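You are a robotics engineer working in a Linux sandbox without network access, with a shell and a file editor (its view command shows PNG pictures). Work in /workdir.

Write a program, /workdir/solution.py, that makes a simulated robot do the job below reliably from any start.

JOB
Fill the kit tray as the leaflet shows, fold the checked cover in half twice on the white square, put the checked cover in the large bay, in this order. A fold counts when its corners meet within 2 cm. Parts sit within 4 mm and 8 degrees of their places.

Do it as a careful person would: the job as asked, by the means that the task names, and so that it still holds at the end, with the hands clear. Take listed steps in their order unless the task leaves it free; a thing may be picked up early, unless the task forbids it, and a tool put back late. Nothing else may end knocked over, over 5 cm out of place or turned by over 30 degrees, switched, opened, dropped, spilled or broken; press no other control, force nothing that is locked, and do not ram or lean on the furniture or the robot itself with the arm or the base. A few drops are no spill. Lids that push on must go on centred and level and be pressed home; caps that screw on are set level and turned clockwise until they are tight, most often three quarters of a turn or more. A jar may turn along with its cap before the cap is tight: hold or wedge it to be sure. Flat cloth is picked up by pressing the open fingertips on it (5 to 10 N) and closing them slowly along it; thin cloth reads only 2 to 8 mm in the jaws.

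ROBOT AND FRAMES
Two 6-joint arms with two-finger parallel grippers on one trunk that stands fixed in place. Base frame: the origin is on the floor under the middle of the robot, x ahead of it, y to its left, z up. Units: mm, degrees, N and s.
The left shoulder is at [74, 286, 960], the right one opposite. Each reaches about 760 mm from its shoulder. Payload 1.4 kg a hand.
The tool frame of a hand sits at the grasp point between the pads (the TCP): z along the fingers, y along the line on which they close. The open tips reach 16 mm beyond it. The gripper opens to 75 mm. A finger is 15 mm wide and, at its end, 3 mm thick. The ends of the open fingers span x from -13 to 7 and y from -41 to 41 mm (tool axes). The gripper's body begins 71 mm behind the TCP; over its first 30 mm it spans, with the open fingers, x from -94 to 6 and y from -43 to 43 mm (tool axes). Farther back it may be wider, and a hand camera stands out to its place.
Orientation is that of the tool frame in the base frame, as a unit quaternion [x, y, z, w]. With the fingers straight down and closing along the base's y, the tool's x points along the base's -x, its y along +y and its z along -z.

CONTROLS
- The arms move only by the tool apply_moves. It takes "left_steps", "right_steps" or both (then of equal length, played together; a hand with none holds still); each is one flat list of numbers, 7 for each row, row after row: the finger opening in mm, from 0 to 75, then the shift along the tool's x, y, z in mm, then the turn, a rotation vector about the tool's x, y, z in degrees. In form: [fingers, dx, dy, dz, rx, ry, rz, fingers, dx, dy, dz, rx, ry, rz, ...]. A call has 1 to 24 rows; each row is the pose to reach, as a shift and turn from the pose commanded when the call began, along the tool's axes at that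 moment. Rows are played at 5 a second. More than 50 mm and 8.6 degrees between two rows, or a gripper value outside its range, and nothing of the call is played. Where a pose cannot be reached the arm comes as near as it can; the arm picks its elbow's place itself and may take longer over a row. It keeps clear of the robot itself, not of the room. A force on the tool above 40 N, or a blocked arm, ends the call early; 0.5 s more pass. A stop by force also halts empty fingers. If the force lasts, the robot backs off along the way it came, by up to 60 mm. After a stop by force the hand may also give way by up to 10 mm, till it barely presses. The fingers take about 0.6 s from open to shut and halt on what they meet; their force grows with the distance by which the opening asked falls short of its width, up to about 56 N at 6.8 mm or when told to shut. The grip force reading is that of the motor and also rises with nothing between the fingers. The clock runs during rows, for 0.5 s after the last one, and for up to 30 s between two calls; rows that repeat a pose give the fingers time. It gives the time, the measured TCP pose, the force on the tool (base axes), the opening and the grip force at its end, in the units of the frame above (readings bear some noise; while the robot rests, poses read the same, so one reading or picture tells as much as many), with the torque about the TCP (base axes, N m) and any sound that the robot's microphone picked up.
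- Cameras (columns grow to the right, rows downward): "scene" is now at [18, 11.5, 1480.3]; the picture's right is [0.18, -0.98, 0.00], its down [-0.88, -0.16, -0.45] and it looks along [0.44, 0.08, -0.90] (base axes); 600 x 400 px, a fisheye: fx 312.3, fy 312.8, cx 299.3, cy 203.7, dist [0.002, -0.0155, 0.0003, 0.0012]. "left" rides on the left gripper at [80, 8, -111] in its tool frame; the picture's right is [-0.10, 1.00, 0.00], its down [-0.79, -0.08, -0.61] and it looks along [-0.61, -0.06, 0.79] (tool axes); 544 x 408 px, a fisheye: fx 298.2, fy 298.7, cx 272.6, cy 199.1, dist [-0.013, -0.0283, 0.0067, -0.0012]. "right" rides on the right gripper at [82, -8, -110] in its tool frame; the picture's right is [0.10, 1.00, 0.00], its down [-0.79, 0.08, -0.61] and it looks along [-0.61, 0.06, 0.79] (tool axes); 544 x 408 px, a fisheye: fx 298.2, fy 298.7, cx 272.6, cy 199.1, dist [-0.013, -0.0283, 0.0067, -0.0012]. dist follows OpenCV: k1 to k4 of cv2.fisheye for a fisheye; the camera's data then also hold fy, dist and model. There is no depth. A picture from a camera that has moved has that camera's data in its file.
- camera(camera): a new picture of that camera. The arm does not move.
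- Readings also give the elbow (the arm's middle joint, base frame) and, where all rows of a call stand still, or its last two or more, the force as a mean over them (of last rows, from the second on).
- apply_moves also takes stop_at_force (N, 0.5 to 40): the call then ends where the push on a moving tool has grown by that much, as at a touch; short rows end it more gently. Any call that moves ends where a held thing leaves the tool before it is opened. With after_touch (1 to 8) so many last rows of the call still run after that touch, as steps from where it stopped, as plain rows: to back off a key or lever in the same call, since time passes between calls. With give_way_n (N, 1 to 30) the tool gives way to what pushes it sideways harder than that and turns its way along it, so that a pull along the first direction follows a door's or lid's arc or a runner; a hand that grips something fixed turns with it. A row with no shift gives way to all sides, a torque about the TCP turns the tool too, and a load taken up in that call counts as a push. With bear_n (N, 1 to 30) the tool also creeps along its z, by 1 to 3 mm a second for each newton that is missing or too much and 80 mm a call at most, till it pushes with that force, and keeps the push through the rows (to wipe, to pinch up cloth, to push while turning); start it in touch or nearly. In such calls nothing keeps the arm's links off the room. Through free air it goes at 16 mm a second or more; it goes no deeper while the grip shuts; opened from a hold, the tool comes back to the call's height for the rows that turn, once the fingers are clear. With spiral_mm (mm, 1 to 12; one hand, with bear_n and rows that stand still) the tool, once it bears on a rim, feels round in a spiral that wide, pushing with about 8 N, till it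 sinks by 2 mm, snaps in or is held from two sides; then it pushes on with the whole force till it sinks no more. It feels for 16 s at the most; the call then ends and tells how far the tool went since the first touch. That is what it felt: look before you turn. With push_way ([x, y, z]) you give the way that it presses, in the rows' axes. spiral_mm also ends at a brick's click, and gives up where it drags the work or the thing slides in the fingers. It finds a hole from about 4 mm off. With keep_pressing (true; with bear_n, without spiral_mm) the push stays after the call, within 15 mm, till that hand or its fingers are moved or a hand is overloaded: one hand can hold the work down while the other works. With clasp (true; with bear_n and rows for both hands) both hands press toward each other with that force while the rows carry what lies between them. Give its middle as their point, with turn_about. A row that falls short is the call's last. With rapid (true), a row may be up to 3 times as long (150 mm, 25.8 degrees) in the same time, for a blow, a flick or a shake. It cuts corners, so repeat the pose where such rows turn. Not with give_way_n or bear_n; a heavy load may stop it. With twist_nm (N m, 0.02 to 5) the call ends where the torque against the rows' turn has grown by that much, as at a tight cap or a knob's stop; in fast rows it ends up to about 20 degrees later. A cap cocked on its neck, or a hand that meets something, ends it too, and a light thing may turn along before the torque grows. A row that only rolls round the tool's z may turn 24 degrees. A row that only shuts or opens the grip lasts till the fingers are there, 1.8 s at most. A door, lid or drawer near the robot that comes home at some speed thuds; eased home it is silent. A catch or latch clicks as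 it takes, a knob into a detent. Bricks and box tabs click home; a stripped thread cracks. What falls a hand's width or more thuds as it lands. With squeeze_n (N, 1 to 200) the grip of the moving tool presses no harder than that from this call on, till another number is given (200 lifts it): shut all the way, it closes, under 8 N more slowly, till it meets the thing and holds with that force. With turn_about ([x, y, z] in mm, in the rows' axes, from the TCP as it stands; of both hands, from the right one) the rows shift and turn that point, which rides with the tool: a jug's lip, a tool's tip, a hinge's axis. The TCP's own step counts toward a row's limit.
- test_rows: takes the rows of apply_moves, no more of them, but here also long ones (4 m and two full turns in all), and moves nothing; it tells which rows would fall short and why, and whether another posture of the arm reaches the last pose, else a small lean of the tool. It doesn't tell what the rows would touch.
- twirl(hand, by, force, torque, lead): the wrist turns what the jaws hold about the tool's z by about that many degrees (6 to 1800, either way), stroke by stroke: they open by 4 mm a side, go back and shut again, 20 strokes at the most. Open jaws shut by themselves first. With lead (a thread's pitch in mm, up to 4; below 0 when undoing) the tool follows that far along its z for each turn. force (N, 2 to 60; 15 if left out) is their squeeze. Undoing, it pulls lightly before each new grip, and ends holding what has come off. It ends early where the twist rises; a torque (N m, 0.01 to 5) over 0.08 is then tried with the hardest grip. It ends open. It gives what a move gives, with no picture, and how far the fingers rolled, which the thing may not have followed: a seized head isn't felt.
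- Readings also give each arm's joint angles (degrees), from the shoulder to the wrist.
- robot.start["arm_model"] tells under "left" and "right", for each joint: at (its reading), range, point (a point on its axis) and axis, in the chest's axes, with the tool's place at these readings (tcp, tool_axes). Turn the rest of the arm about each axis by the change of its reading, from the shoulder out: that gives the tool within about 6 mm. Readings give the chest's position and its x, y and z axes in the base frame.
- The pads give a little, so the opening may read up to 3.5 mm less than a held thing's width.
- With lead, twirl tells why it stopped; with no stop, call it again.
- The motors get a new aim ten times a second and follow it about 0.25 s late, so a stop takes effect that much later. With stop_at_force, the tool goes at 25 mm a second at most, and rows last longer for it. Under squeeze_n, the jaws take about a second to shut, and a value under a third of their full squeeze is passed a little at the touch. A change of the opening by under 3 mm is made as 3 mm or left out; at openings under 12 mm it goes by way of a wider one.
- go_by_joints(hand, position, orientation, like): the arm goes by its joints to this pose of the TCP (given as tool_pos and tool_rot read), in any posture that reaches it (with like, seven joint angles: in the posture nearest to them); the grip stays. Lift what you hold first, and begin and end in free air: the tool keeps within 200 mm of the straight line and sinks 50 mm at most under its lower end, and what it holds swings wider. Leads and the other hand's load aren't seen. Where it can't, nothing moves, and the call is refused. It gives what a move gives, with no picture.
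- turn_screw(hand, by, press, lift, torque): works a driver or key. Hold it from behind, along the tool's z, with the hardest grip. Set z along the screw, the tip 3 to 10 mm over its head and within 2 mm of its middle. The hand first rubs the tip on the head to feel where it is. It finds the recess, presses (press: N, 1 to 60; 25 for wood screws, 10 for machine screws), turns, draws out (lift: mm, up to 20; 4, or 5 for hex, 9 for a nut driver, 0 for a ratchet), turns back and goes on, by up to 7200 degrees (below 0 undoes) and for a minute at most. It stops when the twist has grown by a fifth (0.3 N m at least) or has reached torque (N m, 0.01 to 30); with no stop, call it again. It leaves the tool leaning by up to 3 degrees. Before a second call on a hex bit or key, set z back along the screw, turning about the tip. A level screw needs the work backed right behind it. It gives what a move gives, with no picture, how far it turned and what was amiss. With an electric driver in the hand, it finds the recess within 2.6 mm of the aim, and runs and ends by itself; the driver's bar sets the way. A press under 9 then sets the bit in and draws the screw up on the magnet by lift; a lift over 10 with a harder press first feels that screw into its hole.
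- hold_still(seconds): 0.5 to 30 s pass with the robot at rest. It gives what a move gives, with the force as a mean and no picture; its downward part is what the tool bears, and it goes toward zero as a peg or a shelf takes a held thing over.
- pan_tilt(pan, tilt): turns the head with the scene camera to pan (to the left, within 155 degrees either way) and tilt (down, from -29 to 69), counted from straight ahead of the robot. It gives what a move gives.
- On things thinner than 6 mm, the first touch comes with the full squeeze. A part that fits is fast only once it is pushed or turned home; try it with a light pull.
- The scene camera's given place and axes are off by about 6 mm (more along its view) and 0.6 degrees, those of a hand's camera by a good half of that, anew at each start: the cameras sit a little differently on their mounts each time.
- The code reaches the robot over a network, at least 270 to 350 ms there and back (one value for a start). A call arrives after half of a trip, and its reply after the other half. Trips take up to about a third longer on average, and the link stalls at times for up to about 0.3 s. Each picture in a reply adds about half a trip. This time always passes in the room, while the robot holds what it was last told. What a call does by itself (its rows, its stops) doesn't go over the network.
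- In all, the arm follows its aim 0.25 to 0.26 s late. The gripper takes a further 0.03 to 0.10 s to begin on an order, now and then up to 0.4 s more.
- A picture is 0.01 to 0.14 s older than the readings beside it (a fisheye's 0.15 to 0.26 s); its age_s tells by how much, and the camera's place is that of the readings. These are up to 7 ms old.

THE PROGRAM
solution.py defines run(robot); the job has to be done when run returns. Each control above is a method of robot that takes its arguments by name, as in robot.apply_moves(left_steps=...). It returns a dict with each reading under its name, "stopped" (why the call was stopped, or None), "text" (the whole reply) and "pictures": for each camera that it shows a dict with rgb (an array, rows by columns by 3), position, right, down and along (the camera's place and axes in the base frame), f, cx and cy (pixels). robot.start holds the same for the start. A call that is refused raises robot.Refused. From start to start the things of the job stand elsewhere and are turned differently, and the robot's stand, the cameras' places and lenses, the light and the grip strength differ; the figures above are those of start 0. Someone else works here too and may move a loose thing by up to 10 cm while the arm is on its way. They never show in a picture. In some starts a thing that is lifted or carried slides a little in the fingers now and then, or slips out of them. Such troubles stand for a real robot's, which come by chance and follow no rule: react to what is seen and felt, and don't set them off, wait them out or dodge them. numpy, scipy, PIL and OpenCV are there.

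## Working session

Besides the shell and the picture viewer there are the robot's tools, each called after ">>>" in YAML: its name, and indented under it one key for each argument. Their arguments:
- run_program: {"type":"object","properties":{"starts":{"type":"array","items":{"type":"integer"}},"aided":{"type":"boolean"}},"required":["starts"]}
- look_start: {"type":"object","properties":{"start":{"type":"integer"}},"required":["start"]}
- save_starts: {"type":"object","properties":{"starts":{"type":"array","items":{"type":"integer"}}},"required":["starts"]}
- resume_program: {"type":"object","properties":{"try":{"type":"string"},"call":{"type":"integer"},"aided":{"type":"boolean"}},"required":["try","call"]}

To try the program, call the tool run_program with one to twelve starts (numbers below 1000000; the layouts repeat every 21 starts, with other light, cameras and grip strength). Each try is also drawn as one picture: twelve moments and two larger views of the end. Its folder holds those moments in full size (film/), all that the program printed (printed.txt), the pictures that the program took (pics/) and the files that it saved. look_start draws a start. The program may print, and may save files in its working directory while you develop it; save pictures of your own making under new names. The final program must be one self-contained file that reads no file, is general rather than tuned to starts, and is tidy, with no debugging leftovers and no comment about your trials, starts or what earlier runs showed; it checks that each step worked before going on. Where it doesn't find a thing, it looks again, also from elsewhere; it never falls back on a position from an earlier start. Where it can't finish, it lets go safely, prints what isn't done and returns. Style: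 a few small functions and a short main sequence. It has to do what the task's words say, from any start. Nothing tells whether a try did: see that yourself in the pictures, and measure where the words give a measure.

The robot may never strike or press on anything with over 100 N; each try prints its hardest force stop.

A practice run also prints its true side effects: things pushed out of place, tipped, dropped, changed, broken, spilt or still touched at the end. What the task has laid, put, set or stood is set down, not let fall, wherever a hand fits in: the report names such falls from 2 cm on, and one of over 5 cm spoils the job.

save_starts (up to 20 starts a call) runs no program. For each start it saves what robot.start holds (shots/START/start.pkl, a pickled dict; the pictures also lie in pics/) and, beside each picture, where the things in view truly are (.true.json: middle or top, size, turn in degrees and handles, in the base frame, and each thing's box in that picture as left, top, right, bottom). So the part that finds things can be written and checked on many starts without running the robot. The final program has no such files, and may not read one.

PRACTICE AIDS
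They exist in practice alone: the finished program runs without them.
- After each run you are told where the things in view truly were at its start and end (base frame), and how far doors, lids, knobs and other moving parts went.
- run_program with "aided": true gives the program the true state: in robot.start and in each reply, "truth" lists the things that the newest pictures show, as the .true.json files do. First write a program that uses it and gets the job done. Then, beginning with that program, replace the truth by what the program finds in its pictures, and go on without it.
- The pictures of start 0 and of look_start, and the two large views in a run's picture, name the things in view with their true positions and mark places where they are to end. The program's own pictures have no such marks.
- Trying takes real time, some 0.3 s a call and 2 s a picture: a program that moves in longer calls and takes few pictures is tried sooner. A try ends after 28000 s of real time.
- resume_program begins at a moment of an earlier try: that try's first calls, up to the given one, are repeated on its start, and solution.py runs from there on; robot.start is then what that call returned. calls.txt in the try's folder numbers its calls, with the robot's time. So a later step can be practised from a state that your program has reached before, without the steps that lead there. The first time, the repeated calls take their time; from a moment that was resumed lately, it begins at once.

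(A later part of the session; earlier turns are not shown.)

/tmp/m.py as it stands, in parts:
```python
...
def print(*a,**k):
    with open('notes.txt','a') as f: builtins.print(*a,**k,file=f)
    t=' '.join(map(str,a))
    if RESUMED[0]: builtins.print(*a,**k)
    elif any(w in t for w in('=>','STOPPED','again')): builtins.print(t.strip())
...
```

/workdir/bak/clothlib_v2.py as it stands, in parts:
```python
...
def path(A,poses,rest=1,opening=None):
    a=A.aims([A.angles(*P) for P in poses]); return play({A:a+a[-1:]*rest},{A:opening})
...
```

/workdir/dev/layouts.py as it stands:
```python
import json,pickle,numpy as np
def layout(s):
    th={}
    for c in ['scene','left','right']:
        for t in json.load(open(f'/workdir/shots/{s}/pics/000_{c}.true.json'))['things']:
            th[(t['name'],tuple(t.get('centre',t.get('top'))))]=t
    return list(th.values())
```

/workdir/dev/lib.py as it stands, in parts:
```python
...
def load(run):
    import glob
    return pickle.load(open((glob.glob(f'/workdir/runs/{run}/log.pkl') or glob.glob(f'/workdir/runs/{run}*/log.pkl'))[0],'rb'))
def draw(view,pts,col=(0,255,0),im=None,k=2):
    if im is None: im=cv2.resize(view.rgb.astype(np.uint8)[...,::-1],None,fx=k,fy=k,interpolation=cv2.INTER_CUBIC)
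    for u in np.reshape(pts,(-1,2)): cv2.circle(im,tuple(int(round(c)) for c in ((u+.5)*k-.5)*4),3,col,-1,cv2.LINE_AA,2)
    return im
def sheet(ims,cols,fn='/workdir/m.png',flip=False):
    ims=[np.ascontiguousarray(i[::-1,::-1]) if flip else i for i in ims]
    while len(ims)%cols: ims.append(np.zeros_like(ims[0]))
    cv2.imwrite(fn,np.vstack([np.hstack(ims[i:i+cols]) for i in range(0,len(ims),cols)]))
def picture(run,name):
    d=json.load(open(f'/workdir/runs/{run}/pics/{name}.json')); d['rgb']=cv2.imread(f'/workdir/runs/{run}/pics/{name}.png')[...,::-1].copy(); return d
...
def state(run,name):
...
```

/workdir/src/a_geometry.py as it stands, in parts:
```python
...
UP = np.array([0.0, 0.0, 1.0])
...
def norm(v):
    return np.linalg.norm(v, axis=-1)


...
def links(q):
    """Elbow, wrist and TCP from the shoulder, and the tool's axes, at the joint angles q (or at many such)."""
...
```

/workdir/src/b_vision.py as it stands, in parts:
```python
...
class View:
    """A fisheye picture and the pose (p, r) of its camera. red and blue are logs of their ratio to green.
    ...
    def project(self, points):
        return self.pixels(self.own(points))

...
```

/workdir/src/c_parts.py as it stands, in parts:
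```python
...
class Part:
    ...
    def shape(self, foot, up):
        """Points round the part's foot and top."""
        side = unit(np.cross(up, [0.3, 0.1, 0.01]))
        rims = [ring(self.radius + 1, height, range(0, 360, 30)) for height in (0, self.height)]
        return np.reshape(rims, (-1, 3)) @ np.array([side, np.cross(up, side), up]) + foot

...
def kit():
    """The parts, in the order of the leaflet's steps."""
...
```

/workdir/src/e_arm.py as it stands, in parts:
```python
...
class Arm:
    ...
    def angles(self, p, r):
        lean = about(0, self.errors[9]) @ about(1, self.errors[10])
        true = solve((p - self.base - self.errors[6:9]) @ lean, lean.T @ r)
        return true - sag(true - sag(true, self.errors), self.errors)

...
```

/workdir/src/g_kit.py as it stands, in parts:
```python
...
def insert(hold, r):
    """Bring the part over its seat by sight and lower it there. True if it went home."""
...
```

```bash
cd /workdir; ls -d runs/*start18 runs/*start39 runs/*start60 | tail -12; cat runs/161_start60/printed.txt | head -20; python3 - <<'E'
import sys; sys.path.insert(0,'/workdir/dev')
from lib import *
from layouts import layout
for s in range(21):
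    Ly=layout(s); sq=[t for t in Ly if t['name']=='white square'][0]['top']
    out=[]
    for t in Ly:
        if any(w in t['name'] for w in('spool','tube','tin','pincushion','jar','thimble','reel')) and 'centre' in t:
            c=np.array(t['centre']); d=min(norm(c[:2]-[60,-300]),norm(c[:2]-[60,300]))
            out.append((round(d),t['name'][:10],np.round(c[:2]).astype(int).tolist()))
    print(s,np.round(sq[:2]),sorted(out)[::-1][:3])
E
cat src/c_parts.py; cat src/d_bench.py
```

```text
runs/150_start18
runs/153_start39
runs/155_start39
runs/156_start39
runs/158_start39
runs/161_start60
runs/162_start60
Looking again: the pincushion is out of reach.
Looking again: the pincushion is out of reach.
Looking again: the pincushion is out of reach.
Stopped: the pincushion is out of reach. Not done: fill the tray, fold the cover, lay the cover in the bay.
0 [435. 140.] [(647, 'button tin', [705, -253]), (602, 'thread spo', [661, -327]), (565, 'pincushion', [580, -78])]
1 [435. 190.] [(614, 'thread spo', [674, -300]), (577, 'button tin', [587, -66]), (530, 'braid reel', [589, -328])]
2 [385. 290.] [(589, 'braid reel', [584, 31]), (550, 'thread spo', [560, -70]), (548, 'pincushion', [583, -137])]
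3 [385. 240.] [(567, 'button tin', [566, -44]), (538, 'pincushion', [588, -196]), (518, 'needle tub', [494, 17])]
4 [485. 290.] [(674, 'pincushion', [674, -22]), (669, 'thread spo', [686, 64]), (594, 'button tin', [634, -149])]
5 [435. 140.] [(707, 'pincushion', [765, -247]), (599, 'braid reel', [644, -432]), (573, 'button tin', [588, -77])]
6 [435. 190.] [(641, 'pincushion', [697, -375]), (565, 'needle tub', [599, -129]), (536, 'thread spo', [596, -299])]
7 [385. 240.] [(539, 'button tin', [519, 18]), (526, 'pincushion', [534, -73]), (489, 'thread spo', [545, -240])]
8 [385. 240.] [(530, 'button tin', [575, -174]), (526, 'pincushion', [527, -58]), (508, 'thread spo', [568, -281])]
9 [435. 140.] [(645, 'thread spo', [698, -395]), (628, 'button tin', [634, 46]), (552, 'pincushion', [612, -322])]
10 [385. 240.] [(685, 'button tin', [729, -153]), (600, 'braid reel', [660, -300]), (501, 'pincushion', [511, -82])]
11 [335. 240.] [(631, 'pincushion', [660, -106]), (588, 'thread spo', [639, -196]), (480, 'needle tub', [503, -116])]
12 [385. 290.] [(593, 'braid reel', [632, -142]), (558, 'needle tub', [544, -22]), (539, 'button tin', [561, 100])]
13 [385. 140.] [(560, 'needle tub', [566, -61]), (544, 'thread spo', [577, -469]), (524, 'thread spo', [576, -208])]
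14 [385. 240.] [(588, 'pincushion', [632, -165]), (564, 'needle tub', [562, 44]), (503, 'button tin', [489, -38])]
15 [385. 240.] [(593, 'thread spo', [575, 6]), (501, 'pincushion', [560, -336]), (497, 'thread spo', [543, -182])]
16 [385. 190.] [(571, 'pincushion', [562, -27]), (557, 'button tin', [607, -194]), (492, 'braid reel', [520, -125])]
17 [385. 140.] [(585, 'braid reel', [643, -345]), (501, 'thread spo', [555, -224]), (497, 'button tin', [506, -80])]
18 [385. 190.] [(696, 'pincushion', [735, -129]), (520, 'needle tub', [565, -177]), (484, 'thread spo', [492, -81])]
19 [385. 240.] [(577, 'thread spo', [628, -196]), (564, 'thread spo', [565, 48]), (548, 'needle tub', [580, -128])]


# ---------------------------------------------------------------- finding the parts

def tinted(view, hue, width, least):
    """How much each pixel has this hue, and at least this strength of it; the table's red sets the white balance."""
    table = table_red(view)
    red, blue = view.red - np.median(view.red[table]) + 0.39, view.blue - np.median(view.blue[table]) - 0.055
    off = wrap(np.degrees(np.arctan2(blue, red)) - hue) / width
    return (np.exp(-off ** 4) * np.clip((np.hypot(red, blue) - least) / 0.12, 0, 1) * (view.light > 35)).astype(np.float32)


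def ring(radius, height, degrees):
    return [(radius * np.cos(a), radius * np.sin(a), height) for a in np.radians(degrees)]


def toward(view, feet, ups):
    """Axes for parts that stand on feet: z along ups, x toward the camera."""
    across = unit(np.cross(ups, view.p - feet))
    return np.stack(np.broadcast_arrays(np.cross(across, ups), across, ups), -1)


class Band:
    """A stretch of one colour on a part. mix weighs red, green and blue so that it is lighter than all around it."""

    def __init__(self, tint, mix, profile, topped=True):
        self.tint, self.mix, self.topped = tint, np.array(mix, np.float32), topped
        self.surface = np.array([ring(radius, height, range(0, 360, 5)) for height, radius in profile]).reshape(-1, 3)
        (low, wide), (high, narrow) = profile[0], profile[-1]
        levels = [(z, np.interp(z, *np.transpose(profile))) for z in np.linspace(low + 2.5, high - 2.5, 4)]
        self.side = [point for z, radius in levels for point in ring(radius, z, (-55, 0, 55))]
        self.outside = [point for z, radius in levels for point in ring(radius + 4, z, (-90, 90))]
        self.outside += ring(wide + 2, low - 2, (-40, -15, 15, 40))

    def outline(self, view, foot, axes):
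        """The band's edges, in the part's own axes."""
        hull = self.surface[cv2.convexHull(view.project(self.surface @ axes.T + foot).astype(np.float32),
                                           returnPoints=False)[:, 0]]
        edges = np.concatenate([straight(a, b, unit((a + b) / 2 - hull.mean(0)), 3.0)[::1 + (norm(b - a) < 6)]
                                for a, b in zip(hull, np.roll(hull, -1, 0))])
        if self.topped:
            return edges
        high, radius = self.surface[-1, 2], norm(self.surface[-1, :2])
        near = circle((0, 0, high), radius, n=72)[np.r_[-14:15]]
        near[:, 2] = near[:, 0] + 0.2 * UP
        return np.concatenate([edges[edges[:, 0, 2] < high - 2], near])


class Part:
    """A round part. It belongs at seat in the tray, where it is guided from the height entry down."""

    def __init__(self, name, radius, height, seat, entry, grip, bands, labelled=False):
        self.name, self.radius, self.height, self.entry, self.grip, self.bands = name, radius, height, entry, grip, bands
        self.seat = np.array([*seat, FLOOR])
        self.labelled, self.foot, self.up, self.lettering, self.seated = labelled, None, UP, None, False

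    def post(self):
        top = self.foot + self.height * self.up
        return *self.foot[:2], *top[:2], self.radius, max(self.foot[2], top[2]) - TABLE + self.radius * norm(self.up[:2])

    def shape(self, foot, up):
        """Points round the part's foot and top."""
        side = unit(np.cross(up, [0.3, 0.1, 0.01]))
        rims = [ring(self.radius + 1, height, range(0, 360, 30)) for height in (0, self.height)]
        return np.reshape(rims, (-1, 3)) @ np.array([side, np.cross(up, side), up]) + foot

    def match(self, view, feet, ups=UP, usable=1.0):
        """How well the part's colours fit the picture, from 0 to 1, if it stands on each of feet."""
        axes = toward(view, feet, ups).swapaxes(-1, -2)

        def share(likeness, points):
            return sample(blur(likeness * usable, 0.6), view.project(feet[:, None] + np.array(points) @ axes)).mean(1)
        bands = [(band, tinted(view, *band.tint)) for band in self.bands if band.tint]
        sides = np.mean([share(likeness, band.side) - share(likeness, band.outside) for band, likeness in bands], 0)
        top = share(np.maximum(bands[0][1], white(view)), ring(0.5 * self.radius, self.height - 5, range(30, 360, 60)))
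        beyond = share(bands[0][1], ring(self.radius + 4, self.height + 3, (140, 180, 220)))
        return sides * (0.5 + 0.5 * top - 0.3 * beyond)

    def fit(self, view, foot, up, ways, spans=(7, 5, 3, 2, 2)):
        """Fit the part's edges. ways holds shifts and turns as big as they may be. Gives foot, up and the count that fit."""
        axes = toward(view, foot, up)
        outlines = [band.outline(view, foot, axes) for band in self.bands]
        shades = [(view.soft @ band.mix / 100, len(outline)) for band, outline in zip(self.bands, outlines)]
        edges, ways = (np.concatenate(outlines) - self.grip * UP) @ axes.T, np.array(ways, float)

        def model(x):
            return view.own(edges @ turn(x @ ways[:, 3:]).T + foot + self.grip * up + x @ ways[:, :3])
        x, good, _ = fit_outline(view, shades, model, np.ones(len(ways)), spans, view.clear)
        leant = turn(x @ ways[:, 3:]) @ up
        return foot + x @ ways[:, :3] + self.grip * (up - leant), leant, good.sum()

    def fit_standing(self, view, feet, depths=(0,)):
        """The foot, near one of feet or so much farther from the camera, on which the most edges fit, and their count."""
        starts = [foot + depth * unit(foot + self.grip * UP - view.p) for foot in feet for depth in depths]
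        fits = [self.fit(view, start, UP, np.diag([4, 4, 2, 0.3, 0.3, 0])[:5]) for start in starts]
        return max(fits, key=lambda fit: fit[2] - norm(fit[0] - feet[0]))[::2]


def covered(view, points):
    """The pixels behind the convex shape that the points span."""
    hull = cv2.convexHull(view.project(points).astype(np.int32))
    return cv2.fillConvexPoly(np.zeros(view.light.shape, np.uint8), hull, 1) > 0


def patch(middle, reach, step):
    """A level grid of points round middle."""
    offsets = np.arange(-reach, reach + 0.01, step)
    return middle + np.stack(np.meshgrid(offsets, offsets, [0], indexing='ij'), -1).reshape(-1, 3)


def read_label(view, top):
    """The heading along which the lettering on the tin's lid runs."""
    rows, columns = np.mgrid[-24:25, -68:69] / 4
    green = np.log(view.rgb[..., 1] + 10)

    def label(degrees):
        return sample(green, view.project(top + np.stack([columns, -rows, 0 * rows], -1) @ about(2, degrees).T))
    word = cv2.putText(np.zeros((32, 122), np.float32), 'BUTTONS', (0, 26), cv2.FONT_HERSHEY_SIMPLEX, 1, 1, 3)
    word = blur(cv2.resize(word, (112, 24)), 1.5)
    axis = max(range(180), key=lambda degrees: label(degrees).mean())
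    return min((axis, axis - 180), key=lambda d: cv2.matchTemplate(label(d)[6:-6], word, cv2.TM_CCOEFF_NORMED).min())


def spool(name, hue, mix, radius, height, seat):
    return Part(name, radius, height, seat, PEG_TOP, height - 14,
                [Band((hue, 22, 0.1), mix, [(2.5, radius - 1), (height - 4.5, radius - 1)], topped=False),
                 Band(None, mix, [(height - 0.01, radius - 2.3), (height, radius - 2.3)])])


def kit():
    """The parts, in the order of the leaflet's steps."""
    dome = [(27, 22.9), (31, 23.3), (35, 22.3), (38.7, 20), (42.5, 15), (44.5, 8)]
    return [spool('pink spool', 30, (0.5, -2, 1.5), 17, 56, PEGS[0]),
            spool('teal spool', 172, (-1.5, 0.75, 0.75), 17, 56, PEGS[1]),
            Part('needle tube', 11.3, 58, CUPS[0][0], CUP_TOP, 42,
                 [Band((235, 25, 0.15), (-1, 1.3, -0.3), [(0, 11.15), (56, 11.15), (57.5, 9.7)])]),
            spool('braid reel', 276, (0.1, 0.9, -1), 25, 40, PEGS[2]),
            Part('pincushion', 24, 45, CUPS[1][0], CUP_TOP, 24,
                 [Band((-7, 22, 0.48), (0.1, -0.8, 0.1), dome),
                  Band((303, 20, 0.15), (-0.6, 2, -1.4), [(0, 24), (26, 24), (27, 23)], topped=False)]),
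            Part('button tin', 22, 40, CUPS[2][0], CUP_TOP, 28,
                 [Band((64, 20, 0.15), (-0.3, -0.7, 1), [(29, 22), (39, 22), (40, 21)])], labelled=True)]


# ---------------------------------------------------------------- keeping clear

def finger(opening, side, depths=(15.5, 11, 6, 0, -6, -13, -21, -29, -37, -44, -62)):
    """Points on one finger, in the tool's axes."""
    levels, back, thick = np.array([[-62, -44, -37, -13, 15.5], [-94, -94, -46, -28, -8], [20.3, 20.3, 17, 7.4, 2.8]])
    return np.array([(x, side * (opening / 2 + t), z) for z in depths for t in (0, np.interp(z, levels, thick))
                     for x in np.linspace(np.interp(z, levels, back), 7, 4)])


@lru_cache
def hand_balls(opening):
    """Balls (x, y, z, radius) that cover the fingers, the gripper's body and its camera, in the tool's axes."""
    balls = [(*point, 0) for side in (1, -1) for point in finger(opening, side)]
    balls += [(x, y, z, 10) for x in (-84, -60, -30, -4) for y in (-33, 0, 33) for z in (-68, -95)]
    balls += [(x, 0, -130, 14) for x in (15, 38, 61)]
    return np.array(balls + [(-44, 0, -125, 42), (-44, 0, -166, 40), (92, 0, -123, 23)], float)


def gap_between(a, b):
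    return (cdist(a[:, :3], b[:, :3]) - a[:, 3:] - b[:, 3]).min()


class Bench:
    """What stands on the table: places (x, y, yaw) of the fixtures, and the parts."""

    def __init__(self, robot):
        self.robot, self.head_error = robot, np.zeros(6)
        self.tray = self.square = self.leaflet = None
        self.parts, self.arms = kit(), []

    def look(self, park=True):
        """The head's view of the table, with the arms out of its way."""
        for arm in self.arms * park:
            arm.park()
        view = View(self.robot.camera(camera='scene')['pictures']['scene'])
        view.p, view.r = view.p + self.head_error[:3], turn(self.head_error[3:]) @ view.r
        return view

    def survey(self):
        """Look where the tray and the parts stand now."""
        view = self.look()
        self.tray = place_tray(view)
        cover, _ = scan_shape(view, teal(view), ~teal(view), rectangle(150, 150), self.square - [132, 132, 42],
                              self.square + [132, 132, 42], (12, 12, 6))
        self.cover, self.view = placed(rectangle(158, 158), cover), view
        for part in self.parts:
            part.seated = part.seated and part.match(view, patch(self.seat(part), 4, 2)).max() > 0.1
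            if part.seated:
                part.foot = self.seat(part)
            elif not self.spot(view, part, self.ground()):
                part.foot = None

    def ground(self):
        """Points all over the table where parts may stand."""
        feet = patch(placed(np.array([150, -280, 0]), self.square), 520, 5)
        return feet[(feet[:, 0] > self.square[0] - 230) & (feet[:, 0] < self.leaflet[0] + 130)]

    def behind_leaflet(self, eye, points):
        """Which of the points the leaflet hides from eye."""
        eye, points = ((x - at(self.leaflet)) @ about(2, self.leaflet[2]) for x in (eye, points))
        near, far = ((x - LEAFLET[0]) @ LEAFLET_FRONT for x in (eye, points))
        crossings = eye + (points - eye) * (near / (near - far))[:, None]
        return (near * far < 0) & (abs(crossings[:, 1]) < LEAFLET[1, 1]) & (crossings[:, 2] < LEAFLET[2, 2])

    def spot(self, view, part, feet):
        """Find the part on or near one of feet."""
        usable = ~covered(view, self.cover) if 'teal' in part.name else 1.0
        feet = self.grounded(feet)
        scores = part.match(view, feet, UP, usable) * ~self.behind_leaflet(view.p, feet + part.height / 2 * UP)
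        feet = patch(feet[scores.argmax()], 6, 1.5)
        scores = part.match(view, feet, UP, usable)
        NOTE('spot', None, part=part, score=scores.max(), foot=feet[scores.argmax()])
        if scores.max() < 0.3:
            return False
        foot = feet[scores.argmax()]
        if norm(foot - view.p) < 400:
            step = 4 / max(0.28, unit(view.p - foot - part.grip * UP)[2])
            foot = part.fit_standing(view, [foot], step * np.arange(-2, 3))[0]
        if part.foot is None or norm(foot - part.foot) > 12:
            part.lettering = None
        part.foot, part.up = foot, UP
        return True

    def grounded(self, points):
        """The points, brought to the level of the table or of the tray's floor."""
        within = (abs((points - at(self.tray)) @ about(2, self.tray[2]))[:, :2] < TRAY_HALF).all(1)
        return np.column_stack([points[:, :2], TABLE + FLOOR * within])

    def seat(self, part):
        return placed(part.seat, self.tray)

    def posts(self, but):
        """Upright obstacles as rows (x, y of one end, x, y of the other, radius, height)."""
        shapes = [(a, b, 2, WALL_TOP) for a, b in WALLS] + [(c, c, radius + 2, CUP_TOP) for c, radius in CUPS]
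        shapes += [(c, c, 5, PEG_TOP) for c in PEGS]
        posts = [(*placed(np.array([*a, 0]), self.tray)[:2], *placed(np.array([*b, 0]), self.tray)[:2], *size)
                 for a, b, *size in shapes]
        return np.array(posts + [part.post() for part in self.parts if part is not but and part.foot is not None], float)

    def clearance(self, balls, but=None):
        """The least room that the balls leave to the table and all on it but one part."""
        points, radii = balls[:, :3] - TABLE * UP, balls[:, 3]
        room = points[:, 2]
        if self.tray is not None:
            posts = self.posts(but)
            offset, span = points[:, None, :2] - posts[:, :2], posts[:, 2:4] - posts[:, :2]
            share = np.clip((offset * span).sum(2) / ((span * span).sum(1) + 1e-9), 0, 1)
            beside, above = norm(offset - share[..., None] * span) - posts[:, 4], points[:, 2:] - posts[:, 5]
            gaps = np.where((beside > 0) & (above > 0), np.hypot(beside, above), np.maximum(beside, above))
            own = (balls[:, :3] - at(self.leaflet)) @ about(2, self.leaflet[2])
            front = (own - LEAFLET[0]) @ LEAFLET_FRONT
            stand = np.max([front, abs(own[:, 1]) - LEAFLET[1, 1], own[:, 2] - LEAFLET[2, 2]], 0)
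            room = np.min([room, gaps.min(1), stand - 8], 0)
        return (room - radii).min()Traceback (most recent call last):
  File "<stdin>", line 5, in <module>
  File "/workdir/dev/layouts.py", line 5, in layout
    for t in json.load(open(f'/workdir/shots/{s}/pics/000_{c}.true.json'))['things']:
                       ~~~~^^^^^^^^^^^^^^^^^^^^^^^^^^^^^^^^^^^^^^^^^^^^^^
FileNotFoundError: [Errno 2] No such file or directory: '/workdir/shots/20/pics/000_scene.true.json'
```

```bash
cd /workdir; cat runs/150_start18/notes.txt | cut -c1-400 | grep -i -A1 "pincu" | head; for r in 153 155; do grep -i -A1 "pincu" runs/${r}_start39/notes.txt | cut -c1-400 | head -5; done; ls runs/161_start60/pics | tail -30 | tr '\n' ' '; cat src/f_calibrate.py; sed -n 34,84p src/e_arm.py; grep -n "LOWEST\|HIGHEST" src/a_geometry.py; grep -n "def links" -B6 -A50 src/a_geometry.py
```

```text
braid reel cost 2.3 r [12, -10, 80] | -1 0 68 | -1 -1 33 | 1 0 35 | -2 -1 32 | 0 0 34 | 1 0 2 home 1 745 chk 0.77 [1, 0, 0] 120 [pincushion@243]
pincushion cost infLooking again: the pincushion is out of reach.
 [pincushion@245]
pincushion cost infLooking again: the pincushion is out of reach.
 [pincushion@247]
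pincushion cost infLooking again: the pincushion is out of reach.
 [pincushion@249]
pincushion cost inf
STOPPED the pincushion is out of reach
calls 249
teal spool cost 1.3 r [16, 30, 10] | 0 -1 68 | 1 0 34 | 0 0 33 | 1 0 4 home 1 745 chk 0.87 [0, 0, 2] 160 spot pincushion 0.39
needle tube cost 1.5 r [20, 10, 40] | 1 -1 69 | -1 -1 16 | -1 -1 19 | 0 0 15 | 2 1 3 home 1 745 chk 0.69 [0, 0, 2] 65
--
braid reel cost 2.4 r [12, -10, 80] | -1 3 70 | 0 -1 33 | 1 0 33 | 1 1 3 home 1 745 chk 0.77 [0, 0, 1] 128 [pincushion@231]
pincushion cost 23.6 r [56, 10, -250] spot pincushion 0.39 close 0.39 38 [7, 6, -8] close 0.52 118 [21, 5, 1]Looking again: the pincushion is not in the hand.
205_right.json 205_right.png 207_right.json 207_right.png 209_right.json 209_right.png 219_right.json 219_right.png 222_right.json 222_right.png 224_right.json 224_right.png 228_right.json 228_right.png 231_scene.json 231_scene.png 233_right.json 233_right.png 235_scene.json 235_scene.png 237_right.json 237_right.png 239_scene.json 239_scene.png 241_right.json 241_right.png 243_scene.json 243_scene.png 245_right.json 245_right.png 

# ---------------------------------------------------------------- calibration

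def lookouts(arm, tray, count=9):
    """Joint angles, as unlike as can be, from which the hand's camera sees the tray from a safe height."""
    dice = np.random.default_rng(0)
    options = []
    for _ in range(1500):
        r = facing(dice.uniform(-120, 120), dice.uniform(-10, 35)) @ about(0, dice.uniform(-12, 12))
        camera = placed(np.array([0, 50, 20]), tray) - r @ [-0.45, 0, 0.89] * dice.uniform(200, 380)
        p = camera - r @ arm.mount[0]
        farthest = tray[0] + (200 if p[1] < tray[1] - 80 else 110)
        if 875 < p[2] < 1050 and 270 < p[0] < farthest and camera[0] > 220 and camera[2] > 905:
            options.append(arm.angles(p, r))
    options = np.array([q for q in options if in_range(q, 12)])
    scaled = options * [2.5, 1, 1, 0.7, 0.7, 0.4]
    chosen = [norm(scaled - scaled.mean(0)).argmin()]
    while len(chosen) < count:
        chosen.append(norm(scaled[:, None] - scaled[chosen]).min(1).argmax())
    route = [chosen.pop(0)]
    while chosen:
        route.append(chosen.pop(norm(options[chosen] - options[route[-1]]).argmin()))
    return options[route]


def fit_errors(arm, sights, tray):
    """Set the arm's errors so that its camera sees the tray where it did. Gives the misses, in mm."""
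    def misses(errors):
        arm.errors = errors
        rows = []
        for q, (p, r) in sights:
            camera, axes = arm.camera_pose(q)
            rows.append([*camera + axes @ p - at(tray), *5 * turn_of(axes @ r @ about(2, -tray[2]))])
        return np.array(rows)
    fit = least_squares(lambda e: np.concatenate([misses(e).ravel() / 0.7, (e - USUAL_ERRORS) / ERROR_SPREAD]),
                        arm.errors, loss='soft_l1', x_scale=ERROR_SPREAD, ftol=1e-4)
    return norm(misses(fit.x))


def calibrate(arm, tray):
    """Learn the arm's errors and its camera's mount from several looks at the tray. True if they agree."""
    sights, shots = [], []
    for q in lookouts(arm, tray):
        arm.travel(q, rest=3)
        view = arm.look()
        shots.append(view.rgb)
        p, r, share, count = search_tray(view, view.own(at(tray)), view.r.T @ about(2, tray[2]), unhidden(view))
        if share > 0.6 and count > 200:
            sights.append((arm.q, (p, r)))
            fit_errors(arm, sights, tray)
    view.light = blur(np.percentile(shots, 75, axis=0).max(2), 0.7)
    mount, share = fit_mount(view, *arm.mount, 75.0)
    if len(sights) < 6 or share < 0.6:
        return False
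    arm.mount = mount, arm.mount[1]
    return np.sort(fit_errors(arm, sights, tray))[-2] < 3.5
class Arm:
    """One arm. q holds its joint angles as read; poses are true ones, by the calibration in errors and mount."""

    def __init__(self, robot, side, bench):
        self.robot, self.side, self.bench, self.base = robot, side, bench, SHOULDER[side]
        bench.arms.append(self)
        self.load = np.zeros((0, 4))
        self.errors = USUAL_ERRORS.copy()
        self.lag = np.zeros((2, 6))
        self.opening, self.q, self.unsure = 75.0, None, True
        self.read(robot.start)
        self.sent = p, r = links(self.q)[2:]
        view = View(robot.start['pictures'][side])
        self.mount = (view.p - self.base - p) @ r, r.T @ view.r

    def read(self, reply):
        self.reply = reply
        motors = solve(np.array(reply[self.side + '_tool_pos']) - self.base,
                       Rotation.from_quat(reply[self.side + '_tool_rot']).as_matrix())
        self.q = motors if self.q is None else np.clip(self.q, motors - SLACK, motors + SLACK)
        self.width = reply[self.side + '_width']
        self.force = np.array(reply[self.side + '_wrist_force'])

    def pose(self, q=None):
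        q = self.q if q is None else q
        p, r = links(q + sag(q, self.errors))[2:]
        lean = about(0, self.errors[9]) @ about(1, self.errors[10])
        return p @ lean.T + self.base + self.errors[6:9], lean @ r

    def tip(self):
        p, r = self.pose()
        return p + 15.5 * r[:, 2]

    def angles(self, p, r):
        lean = about(0, self.errors[9]) @ about(1, self.errors[10])
        true = solve((p - self.base - self.errors[6:9]) @ lean, lean.T @ r)
        return true - sag(true - sag(true, self.errors), self.errors)

    def camera_pose(self, q=None):
        p, r = self.pose(q)
        return p + r @ self.mount[0], r @ turn(self.errors[15:]) @ self.mount[1]

    def look(self):
        view = View(self.robot.camera(camera=self.side)['pictures'][self.side])
        (view.p, view.r), (p, r) = self.camera_pose(), self.pose()
        for side in (1, -1):
            view.clear &= ~grow(covered(view, p + finger(self.width + 1.5, side, (15.5, -13, -37)) @ r.T), 2)
        return view

    def line(self, p, r, step=40.0, count=None):
        p0, r0 = self.pose()
80:LOWEST = np.array([-115.0, -60.0, 20.0, -85.0, -85.0, -114.0])
81:HIGHEST = np.array([115.0, 114.0, 165.0, 85.0, 85.0, 114.0])
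111:    return ((q > LOWEST + margin) & (q < HIGHEST - margin)).all(-1)
78-WRIST = np.array([44.0, 0.0, 166.3])
79-UPPER_ARM, FOREARM = 264.0, np.array([245.0, 0.0, 60.0])
80-LOWEST = np.array([-115.0, -60.0, 20.0, -85.0, -85.0, -114.0])
81-HIGHEST = np.array([115.0, 114.0, 165.0, 85.0, 85.0, 114.0])
82-
83-
84:def links(q):
85-    """Elbow, wrist and TCP from the shoulder, and the tool's axes, at the joint angles q (or at many such)."""
86-    yaw, lift, bend, pitch, side, roll = np.moveaxis(q, -1, 0)
87-    r = about(2, yaw)
88-    elbow = 20 * r[..., 0] + (r @ about(1, lift))[..., 2] * UPPER_ARM
89-    wrist = elbow + r @ about(1, lift + bend - 90) @ FOREARM
90-    r = r @ about(1, lift + bend + pitch - 180)
91-    tool = r @ about(0, side) @ about(2, roll) @ DOWN
92-    return elbow, wrist, wrist - 74 * r[..., 2] + tool @ WRIST, tool
93-
94-
95-def solve(p, r):
96-    """The joint angles that put the TCP at p from the shoulder; a straight arm where it is too far."""
97-    w = p - r @ WRIST
98-    yaw = heading(w)
99-    m = about(2, -yaw) @ r @ DOWN
100-    pitch, side, roll = np.degrees([np.arctan2(m[..., 0, 2], m[..., 2, 2]), -np.arcsin(np.clip(m[..., 1, 2], -1, 1)),
101-                                    np.arctan2(m[..., 1, 0], m[..., 1, 1])])
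102-    out, up = norm(w[..., :2]) - 20 + 74 * np.sin(np.radians(pitch)), w[..., 2] + 74 * np.cos(np.radians(pitch))
103-    fore = norm(FOREARM)
104-    bend = np.arccos(np.clip((out ** 2 + up ** 2 - UPPER_ARM ** 2 - fore ** 2) / (2 * UPPER_ARM * fore), -1, 1))
105-    lift = np.degrees(np.arctan2(out, up) - np.arctan2(fore * np.sin(bend), UPPER_ARM + fore * np.cos(bend)))
106-    elbow = np.degrees(bend + np.arctan2(FOREARM[2], FOREARM[0]))
107-    return np.stack([yaw, lift, elbow, pitch + 180 - lift - elbow, side, roll], -1)
108-
109-
110-def in_range(q, margin=0.0):
111-    return ((q > LOWEST + margin) & (q < HIGHEST - margin)).all(-1)
```

```bash
cd /workdir; grep -A8 "^pincushion" runs/155_start39/notes.txt | cut -c1-300; python3 - <<'E'
import sys; sys.path.insert(0,'/workdir/dev')
from lib import *
b=state('155_start39','pincushion'); S=pickle.load(open('runs/155_start39/state_pincushion.pkl','rb'))
shift=(b.tray-S['extra']['T'])*[1,1,0]; print('shift',shift,'errors',b.arms[1].errors)
L=load('155_start39'); ims=[]
part=[p for p in kit() if p.name=='pincushion'][0]
for l in L:
    if l.get('name')=='pincushion' and 'pic' in l:
        t=[t for t in l.get('truth') or [] if 'pincu' in t['name']]
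        print(l['what'],np.round(l['foot']),t and t[0]['centre'],l.keys(), np.round(l['pose'][0]))
E
grep -n "def NOTE" -A40 exp/kitlib.py | cut -c1-260; cat dev/up.py
```

```text
5:def NOTE(tag,A,**kw):
6-    if tag=='spot':
7-        if kw['score']<.4: print(' spot',kw['part'].name,'%.2f'%kw['score'],end='')
8-    elif tag=='plan':
9-        pl=kw['plan']; print('\n'+kw['part'].name,'cost %.1f'%kw['cost'],*((pl[0].side[0],I([np.degrees(np.arccos(-pl[1][2,2])),heading(pl[1][:,1])-90,heading(pl[2][:,1])-90])) if pl else ()),end='')
10-    elif tag=='look': LOG.append(dict(what=tag,side=A.side,pic=pic(kw['view']),name=kw['part'].name,foot=kw['part'].foot,pose=A.pose()))
11-    elif tag=='held':
12-        h=kw['hold']; LOG.append(dict(what=tag,side=A.side,pic=pic(kw['view']),name=h.part.name,foot=h.where()[0],up=h.where()[1],pose=A.pose(),width=A.width,tray=A.bench.tray,score=kw['score'],kept=kw['kept'],slid=kw['slid'],own=(h.foot,h.up),n=A.robot.n,t
13-        if kw['slid'][2]>1.15*kw['kept']+12: print(' SLIP',F1(kw['slid'][0]-h.foot),'%d>%d'%(kw['kept'],kw['slid'][2]),end='')
14-    elif tag=='tray': LOG[-1]['trayfit']=kw
15-    elif tag=='off': LOG[-1]['off']=kw; print(' |',F1(kw['off']),end='')
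16-    elif tag=='released':
17-        r=handshot(A,tag); LOG[-1]['name']=kw['part'].name; c=[t for t in r['truth'] if t['name'].split()[-1]==kw['part'].name.split()[-1] and 'centre' in t]; c=min(c,key=lambda t:norm(t['centre']-kw['part'].foot)) if c else {}; print(' home',kw['home'],c.g
18-    else: _cloth_note(tag,A,**kw)
"hand pictures of the cloth phase of unaided runs: dev/up.py run side starts.."
import sys,os; sys.path.insert(0,'dev')
from lib import *
run,side=sys.argv[1:3]; ims=[]
for s in sys.argv[3:]:
    d=f'{run}_start{s}'
    for f in sorted(glob.glob(f'runs/{d}/pics/*_{side}.json')):
        n=os.path.basename(f)[:-5]; p=picture(d,n)
        if abs(p['right'][2])<.6 or p['position'][1]<-50: continue
        im=cv2.resize(np.ascontiguousarray(p['rgb'][::-1,::-1,::-1][90:,150:420]),(243,286),interpolation=cv2.INTER_AREA); cv2.putText(im,s+' '+n[:3],(3,14),0,.5,(0,255,255),2); ims.append(im)
sheet(ims,8)Traceback (most recent call last):
  File "<stdin>", line 3, in <module>
  File "/workdir/dev/lib.py", line 34, in state
    S=pickle.load(open(f'/workdir/runs/{run}/state_{name}.pkl','rb')); rb=FakeRobot()
                  ~~~~^^^^^^^^^^^^^^^^^^^^^^^^^^^^^^^^^^^^^^^^^^^^^^
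FileNotFoundError: [Errno 2] No such file or directory: '/workdir/runs/155_start39/state_pincushion.pkl'
```

```bash
cd /workdir; ls runs/153_start39 runs/150_start18; grep -A8 "^pincushion" runs/153_start39/notes.txt | cut -c1-300; python3 - <<'E'
import sys; sys.path.insert(0,'/workdir/dev')
from lib import *
b=state('153_start39','pincushion'); S=pickle.load(open('runs/153_start39/state_pincushion.pkl','rb'))
shift=(b.tray-S['extra']['T'])*[1,1,0]; print('shift',shift,'errors',b.arms[1].errors)
L=load('153_start39'); ims=[]
part=[p for p in kit() if p.name=='pincushion'][0]
for l in L:
    if l.get('name')=='pincushion' and 'pic' in l:
        v=View(l['pic'])
        print(l['what'],np.round(l['foot']),np.round(l['pose'][0]),np.round(v.p))
        ims.append(cv2.resize(draw(v,v.project(part.shape(l['foot'],UP)))[::-1,::-1],None,fx=.45,fy=.45,interpolation=cv2.INTER_AREA))
for n in(233,237):
    p=picture('161_start60','%d_right'%n); print(p['position']); ims.append(cv2.resize(np.ascontiguousarray(p['rgb'][::-1,::-1,::-1]),ims[0].shape[1::-1]))
sheet(ims[:6]+ims[-2:],4)
E
```

```text
runs/150_start18:
calls.txt
film
film.png
log.pkl
notes.txt
pics
printed.txt
solution.py
state_pincushion.pkl
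state_ready.pkl

runs/153_start39:
calls.txt
film
film.png
log.pkl
notes.txt
pics
printed.txt
solution.py
state_pincushion.pkl
state_ready.pkl
pincushion cost 23.6 r [56, 10, -250] spot pincushion 0.39 close 0.39 38 [7, 6, -8] close 0.52 118 [21, 5, 1]Looking again: the pincushion is not in the hand.
 spot pincushion 0.22 [pincushion@256] spot pincushion 0.39
pincushion cost 3.3 r [16, 0, 50] spot pincushion 0.02Looking again: the pincushion is not where it was.
 spot pincushion 0.22 [pincushion@264] spot pincushion 0.32
pincushion cost 6.2 r [12, 90, 40] spot pincushion 0.30
pincushion cost 3.7 l [4, -60, -40] spot pincushion 0.12Looking again: the pincushion is not where it was.
 spot pincushion 0.22 [pincushion@279] spot pincushion 0.32
pincushion cost 6.2 l [4, -60, -40] spot pincushion 0.19Looking again: the pincushion is not where it was.
 spot pincushion 0.23 [pincushion@289] spot pincushion 0.30 spot pincushion 0.28 spot pincushion 0.14 spot pincushion 0.18 spot pincushion 0.05 spot pincushion 0.15Looking again: the pincushion is not in sight.
 spot pincushion 0.22 [pincushion@313] spot pincushion 0.29 spot pincushion 0.28 spot pincushion 0.13 spot pincushion 0.17 spot pincushion 0.03 spot pincushion 0.15Looking again: the pincushion is not in sight.
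 spot pincushion 0.22 [pincushion@337] spot pincushion 0.31
pincushion cost 11.2 l [28, -80, -120] spot pincushion 0.18
STOPPED the pincushion is not where it was
calls 345
shift [11.46 -5.16  0.  ] errors [  0.1   -0.11   0.02  -6.1    1.47  -3.33  -9.83 -12.87   6.28   0.02  -0.17   0.59   0.53   0.5    0.7    0.     0.04   0.08]
look [ 749. -133.  740.] [ 667. -143.  827.] [ 535. -178.  825.]
look [ 731. -141.  742.] [ 717. -143.  774.] [ 585. -178.  772.]
look [ 738. -135.  734.] [ 724. -138.  774.] [ 594. -175.  765.]
look [ 759. -129.  735.] [ 743. -133.  789.] [ 614. -170.  763.]
look [ 759. -130.  734.] [ 744. -133.  780.] [ 616. -170.  753.]
look [ 574. -314.  740.] [ 547. -314.  829.] [ 441. -326.  913.]
look [289.  -8. 740.] [289. -27. 830.] [ 299. -127.  921.]
look [252. -13. 740.] [245.  -7. 830.] [209.  78. 933.]
look [290. -19. 745.] [287. -14. 836.] [251.  70. 939.]
look [289. -11. 740.] [281.  31. 830.] [269. 156. 888.]
[533.7, -170.5, 828.6]
[536.9, -172.6, 825.8]
```

View /workdir/m.png

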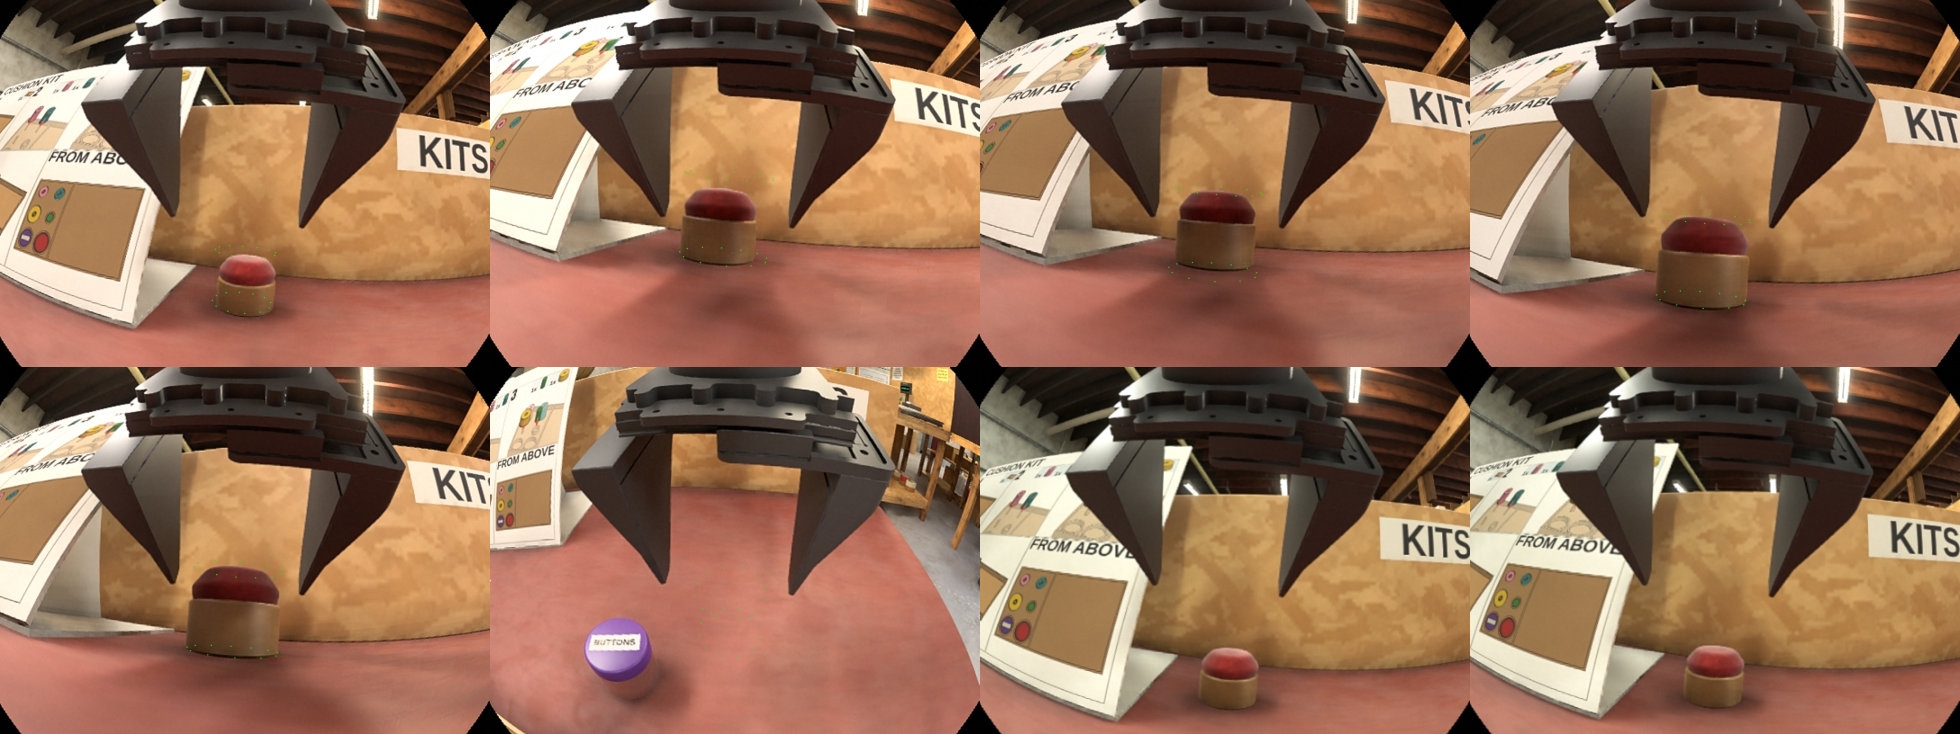

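```bash
cd /workdir; python3 - <<'E'
import sys; sys.path.insert(0,'/workdir/dev')
from lib import *
import os
for d in sorted(glob.glob('runs/15[3-8]_start*')+glob.glob('runs/162_start*'))[-40:]:
    if not os.path.exists(d+'/state_ready.pkl'): continue
    S=pickle.load(open(d+'/state_ready.pkl','rb')); sh=(S['bench']['tray']-S['extra']['T'])[:2]
    print(d[5:].ljust(12),'shift',np.round(sh),*[(np.round(a['errors'][6:9]-[*sh,0]),np.round(a['errors'][:6],1)) for a in S['arms'][1:]])
L=load('153_start39')
for l in L[:3]+L[-3:]:
    for t in l.get('truth') or []:
        if 'pincu' in t['name']: print(l['what'],t['name'],t.get('centre'))
b=state('153_start39','pincushion'); A=b.arms[1]
for l in L:
    if l.get('name')=='pincushion' and 'pic' in l and l['foot'][0]>700: q=A.angles(*l['pose']); print(np.round(q),np.round(links(q)[2]+A.base),np.degrees(np.arccos(-l['pose'][1][2,2])))
E
ls runs/161_start47/pics | tail -120 | head -5
```

```text
156_start33  shift [-10.   7.] (array([10., -3.,  2.]), array([ 0.2, -0.4,  0.8,  0.3,  0.6, -3.4]))
156_start34  shift [7. 7.] (array([ 4., -3.,  2.]), array([ 0.3,  0.4,  0.2, -0.2,  0.8, -0.6]))
156_start35  shift [-0.  6.] (array([ 9., -2.,  2.]), array([ 0.8,  0.1,  0.2,  0.9, -1.3, -3.5]))
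156_start36  shift [11.  7.] (array([1., 2., 3.]), array([ 0.7,  0.3,  0.2, -1. , -1.7,  1.5]))
156_start37  shift [ 9. 12.] (array([ 2., -4.,  3.]), array([ 0.6,  0. ,  0.8, -1.3, -0.9, -4.3]))
156_start39  shift [12. -5.] (array([-22.,  -6.,   7.]), array([-0.2, -0.1,  0.1, -6.1,  1.5, -3.1]))
157_start24  shift [6. 8.] (array([17.,  2., -1.]), array([ 1.2,  0.1,  0.3,  2.8, -1.5,  2.7]))
157_start26  shift [4. 2.] (array([22., -5.,  1.]), array([ 0.2,  0.1,  1.1,  3.1,  1.1, -3. ]))
157_start27  shift [  4. -14.] (array([-11.,   2.,   2.]), array([-1.1,  0.3,  0. , -3.1,  2.7,  4.4]))
157_start28  shift [-2.  0.] (array([-12.,   2.,   3.]), array([ 0.1, -0.1,  0.2, -3.6, -1.6, -3. ]))
157_start31  shift [12.  5.] (array([-10.,  -5.,   3.]), array([ 0.1,  0.2, -0. , -3.5,  1.8,  0. ]))
157_start33  shift [-11.   8.] (array([ 9., -4.,  2.]), array([ 0.3, -0.3,  0.6,  0.4,  0.5, -3.4]))
157_start34  shift [6. 6.] (array([ 4., -4.,  2.]), array([ 0.5,  0.3,  0.4, -0.3,  0.8, -0.6]))
157_start35  shift [-1.  7.] (array([10., -3.,  2.]), array([ 1. ,  0.1,  0.1,  1. , -1.4, -3.8]))
157_start36  shift [11.  7.] (array([1., 2., 3.]), array([ 0.6,  0.3,  0.2, -1. , -1.7,  1.6]))
157_start37  shift [ 8. 12.] (array([ 2., -4.,  2.]), array([ 0.6,  0.1,  0.7, -1.2, -1. , -4.4]))
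158_start24  shift [6. 8.] (array([17.,  2., -1.]), array([ 1. ,  0.1,  0.2,  3. , -1.4,  2.8]))
158_start25  shift [ 4. 10.] (array([-11.,   7.,  -1.]), array([ 0.3,  0. , -0.8, -2.1, -2. ,  3.9]))
158_start26  shift [4. 2.] (array([21., -4.,  2.]), array([ 0. ,  0.2,  1.1,  3. ,  1.1, -2.8]))
158_start27  shift [  3. -14.] (array([-11.,   2.,   2.]), array([-1.1,  0.2,  0. , -3.1,  2.8,  4.2]))
158_start28  shift [-2.  0.] (array([-12.,   1.,   3.]), array([ 0.1, -0. ,  0.2, -3.6, -1.6, -3.1]))
158_start31  shift [12.  5.] (array([-10.,  -5.,   4.]), array([ 0.2,  0.2,  0.1, -3.7,  1.8, -0.1]))
158_start33  shift [-11.   8.] (array([10., -3.,  2.]), array([ 0.3, -0.4,  0.8,  0.3,  0.6, -3.4]))
158_start34  shift [8. 7.] (array([ 4., -4.,  2.]), array([ 0.4,  0.3,  0.4, -0.3,  0.8, -0.5]))
158_start35  shift [-0.  7.] (array([10., -4.,  2.]), array([ 1.2,  0.2,  0.2,  0.9, -1.4, -3.7]))
158_start36  shift [10.  7.] (array([1., 2., 3.]), array([ 0.7,  0.2,  0.2, -1. , -1.7,  1.6]))
158_start37  shift [ 8. 12.] (array([ 2., -4.,  4.]), array([ 0.8,  0.2,  0.9, -1.5, -0.9, -4.4]))
158_start39  shift [11. -5.] (array([-21.,  -7.,   7.]), array([-0. , -0. ,  0. , -6.1,  1.4, -3.2]))
162_start42  shift [1. 5.] (array([17.,  1.,  1.]), array([ 0. , -0. ,  0.7,  2.6, -0.6, -0.8]))
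162_start43  shift [-5. -5.] (array([16.,  3., -1.]), array([-0.2, -0.2,  0. ,  3.5, -1.6, -1. ]))
162_start44  shift [6. 7.] (array([ 8., -0.,  1.]), array([ 0.9,  0.4,  0.4,  0.3, -1.3,  0.6]))
162_start47  shift [-1. -6.] (array([20.,  1.,  1.]), array([-0.9, -0.1,  1.3,  2.9,  1. , -3.2]))
162_start50  shift [-2.  1.] (array([3., 0., 1.]), array([ 0.2,  0.2,  0. , -0.3,  0.4,  2.8]))
162_start51  shift [ 1. -2.] (array([-2.,  4.,  5.]), array([ 0.6, -0.1,  0.4, -1.9, -3.1, -2.2]))
162_start52  shift [ 6. -1.] (array([-11.,  -4.,   7.]), array([-0.2,  0.4,  0.6, -4.3,  1.9, -0.6]))
162_start53  shift [-2. -5.] (array([-12.,   5.,   0.]), array([-1. , -0.2, -0.4, -2.4,  0.5,  1.5]))
162_start59  shift [8. 1.] (array([ 5., -1.,  1.]), array([ 0.6, -0.2,  0.4,  0.1, -1.3, -2.1]))
162_start60  shift [-14.  -1.] (array([-22.,  -6.,   6.]), array([-0.1, -0.1, -0. , -6.1,  1.5, -3.1]))
162_start61  shift [-2.  1.] (array([ 8.,  5., -0.]), array([-0.6,  0. ,  0. ,  1.3,  0.7,  4. ]))
162_start62  shift [3. 1.] (array([-6.,  0.,  4.]), array([-0.5,  0.5,  0.1, -2.3,  1.5,  1.5]))
ready pincushion [735.0, -129.0, 763.0]
[16. 56. 72.  1. -7. -1.] [ 665. -142.  813.] 55.335521662704394
[15. 76. 46.  7. -6.  1.] [ 715. -142.  761.] 55.5338080371505
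[15. 77. 45.  4. -4.  1.] [ 724. -136.  761.] 58.2399816595488
[15. 78. 45. -4. -4.  1.] [ 744. -131.  774.] 65.34618236249777
[15. 80. 44. -5. -4.  1.] [ 746. -130.  765.] 65.85253554102395
288_right.json
288_right.png
293_right.json
293_right.png
296_right.json
```

```bash
cd /workdir; cat runs/161_start42/printed.txt runs/161_start52/printed.txt | head; python3 - <<'E'
import sys,os; sys.path.insert(0,'/workdir/dev')
from lib import *
ims=[]
for s in(42,52):
    d=f'161_start{s}'; n=0
    for f in sorted(glob.glob(f'runs/{d}/pics/*_right.json')):
        nm=os.path.basename(f)[:-5]; p=picture(d,nm)
        if p['along'][2]>-.42 and abs(p['right'][2])<.3 and int(nm[:3])>200 and n<10:
            n+=1
            im=cv2.resize(np.ascontiguousarray(p['rgb'][::-1,::-1,::-1][130:,120:430]),(372,334),interpolation=cv2.INTER_CUBIC); cv2.putText(im,f'{s} {nm[:3]} z{p["position"][2]:.0f} x{p["position"][0]:.0f}',(3,14),0,.5,(0,255,255),2); ims.append(im)
    while len(ims)%5: ims.append(ims[0]*0)
sheet(ims,5)
E
```

```text
Looking again: the braid reel is not in the hand.
Looking again: the braid reel is not where it was.
Looking again: the braid reel is not where it was.
Looking again: the hand does not get round the button tin.
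Looking again: the hand does not get round the button tin.
Looking again: the end of the cover is not in the hand.
Looking again: the end of the cover is not in the hand.
Looking again: the end of the cover is not in the hand.
Stopped: the end of the cover is not in the hand. Not done: fold the cover, lay the cover in the bay.
Looking again: the hand does not get round the button tin.
```

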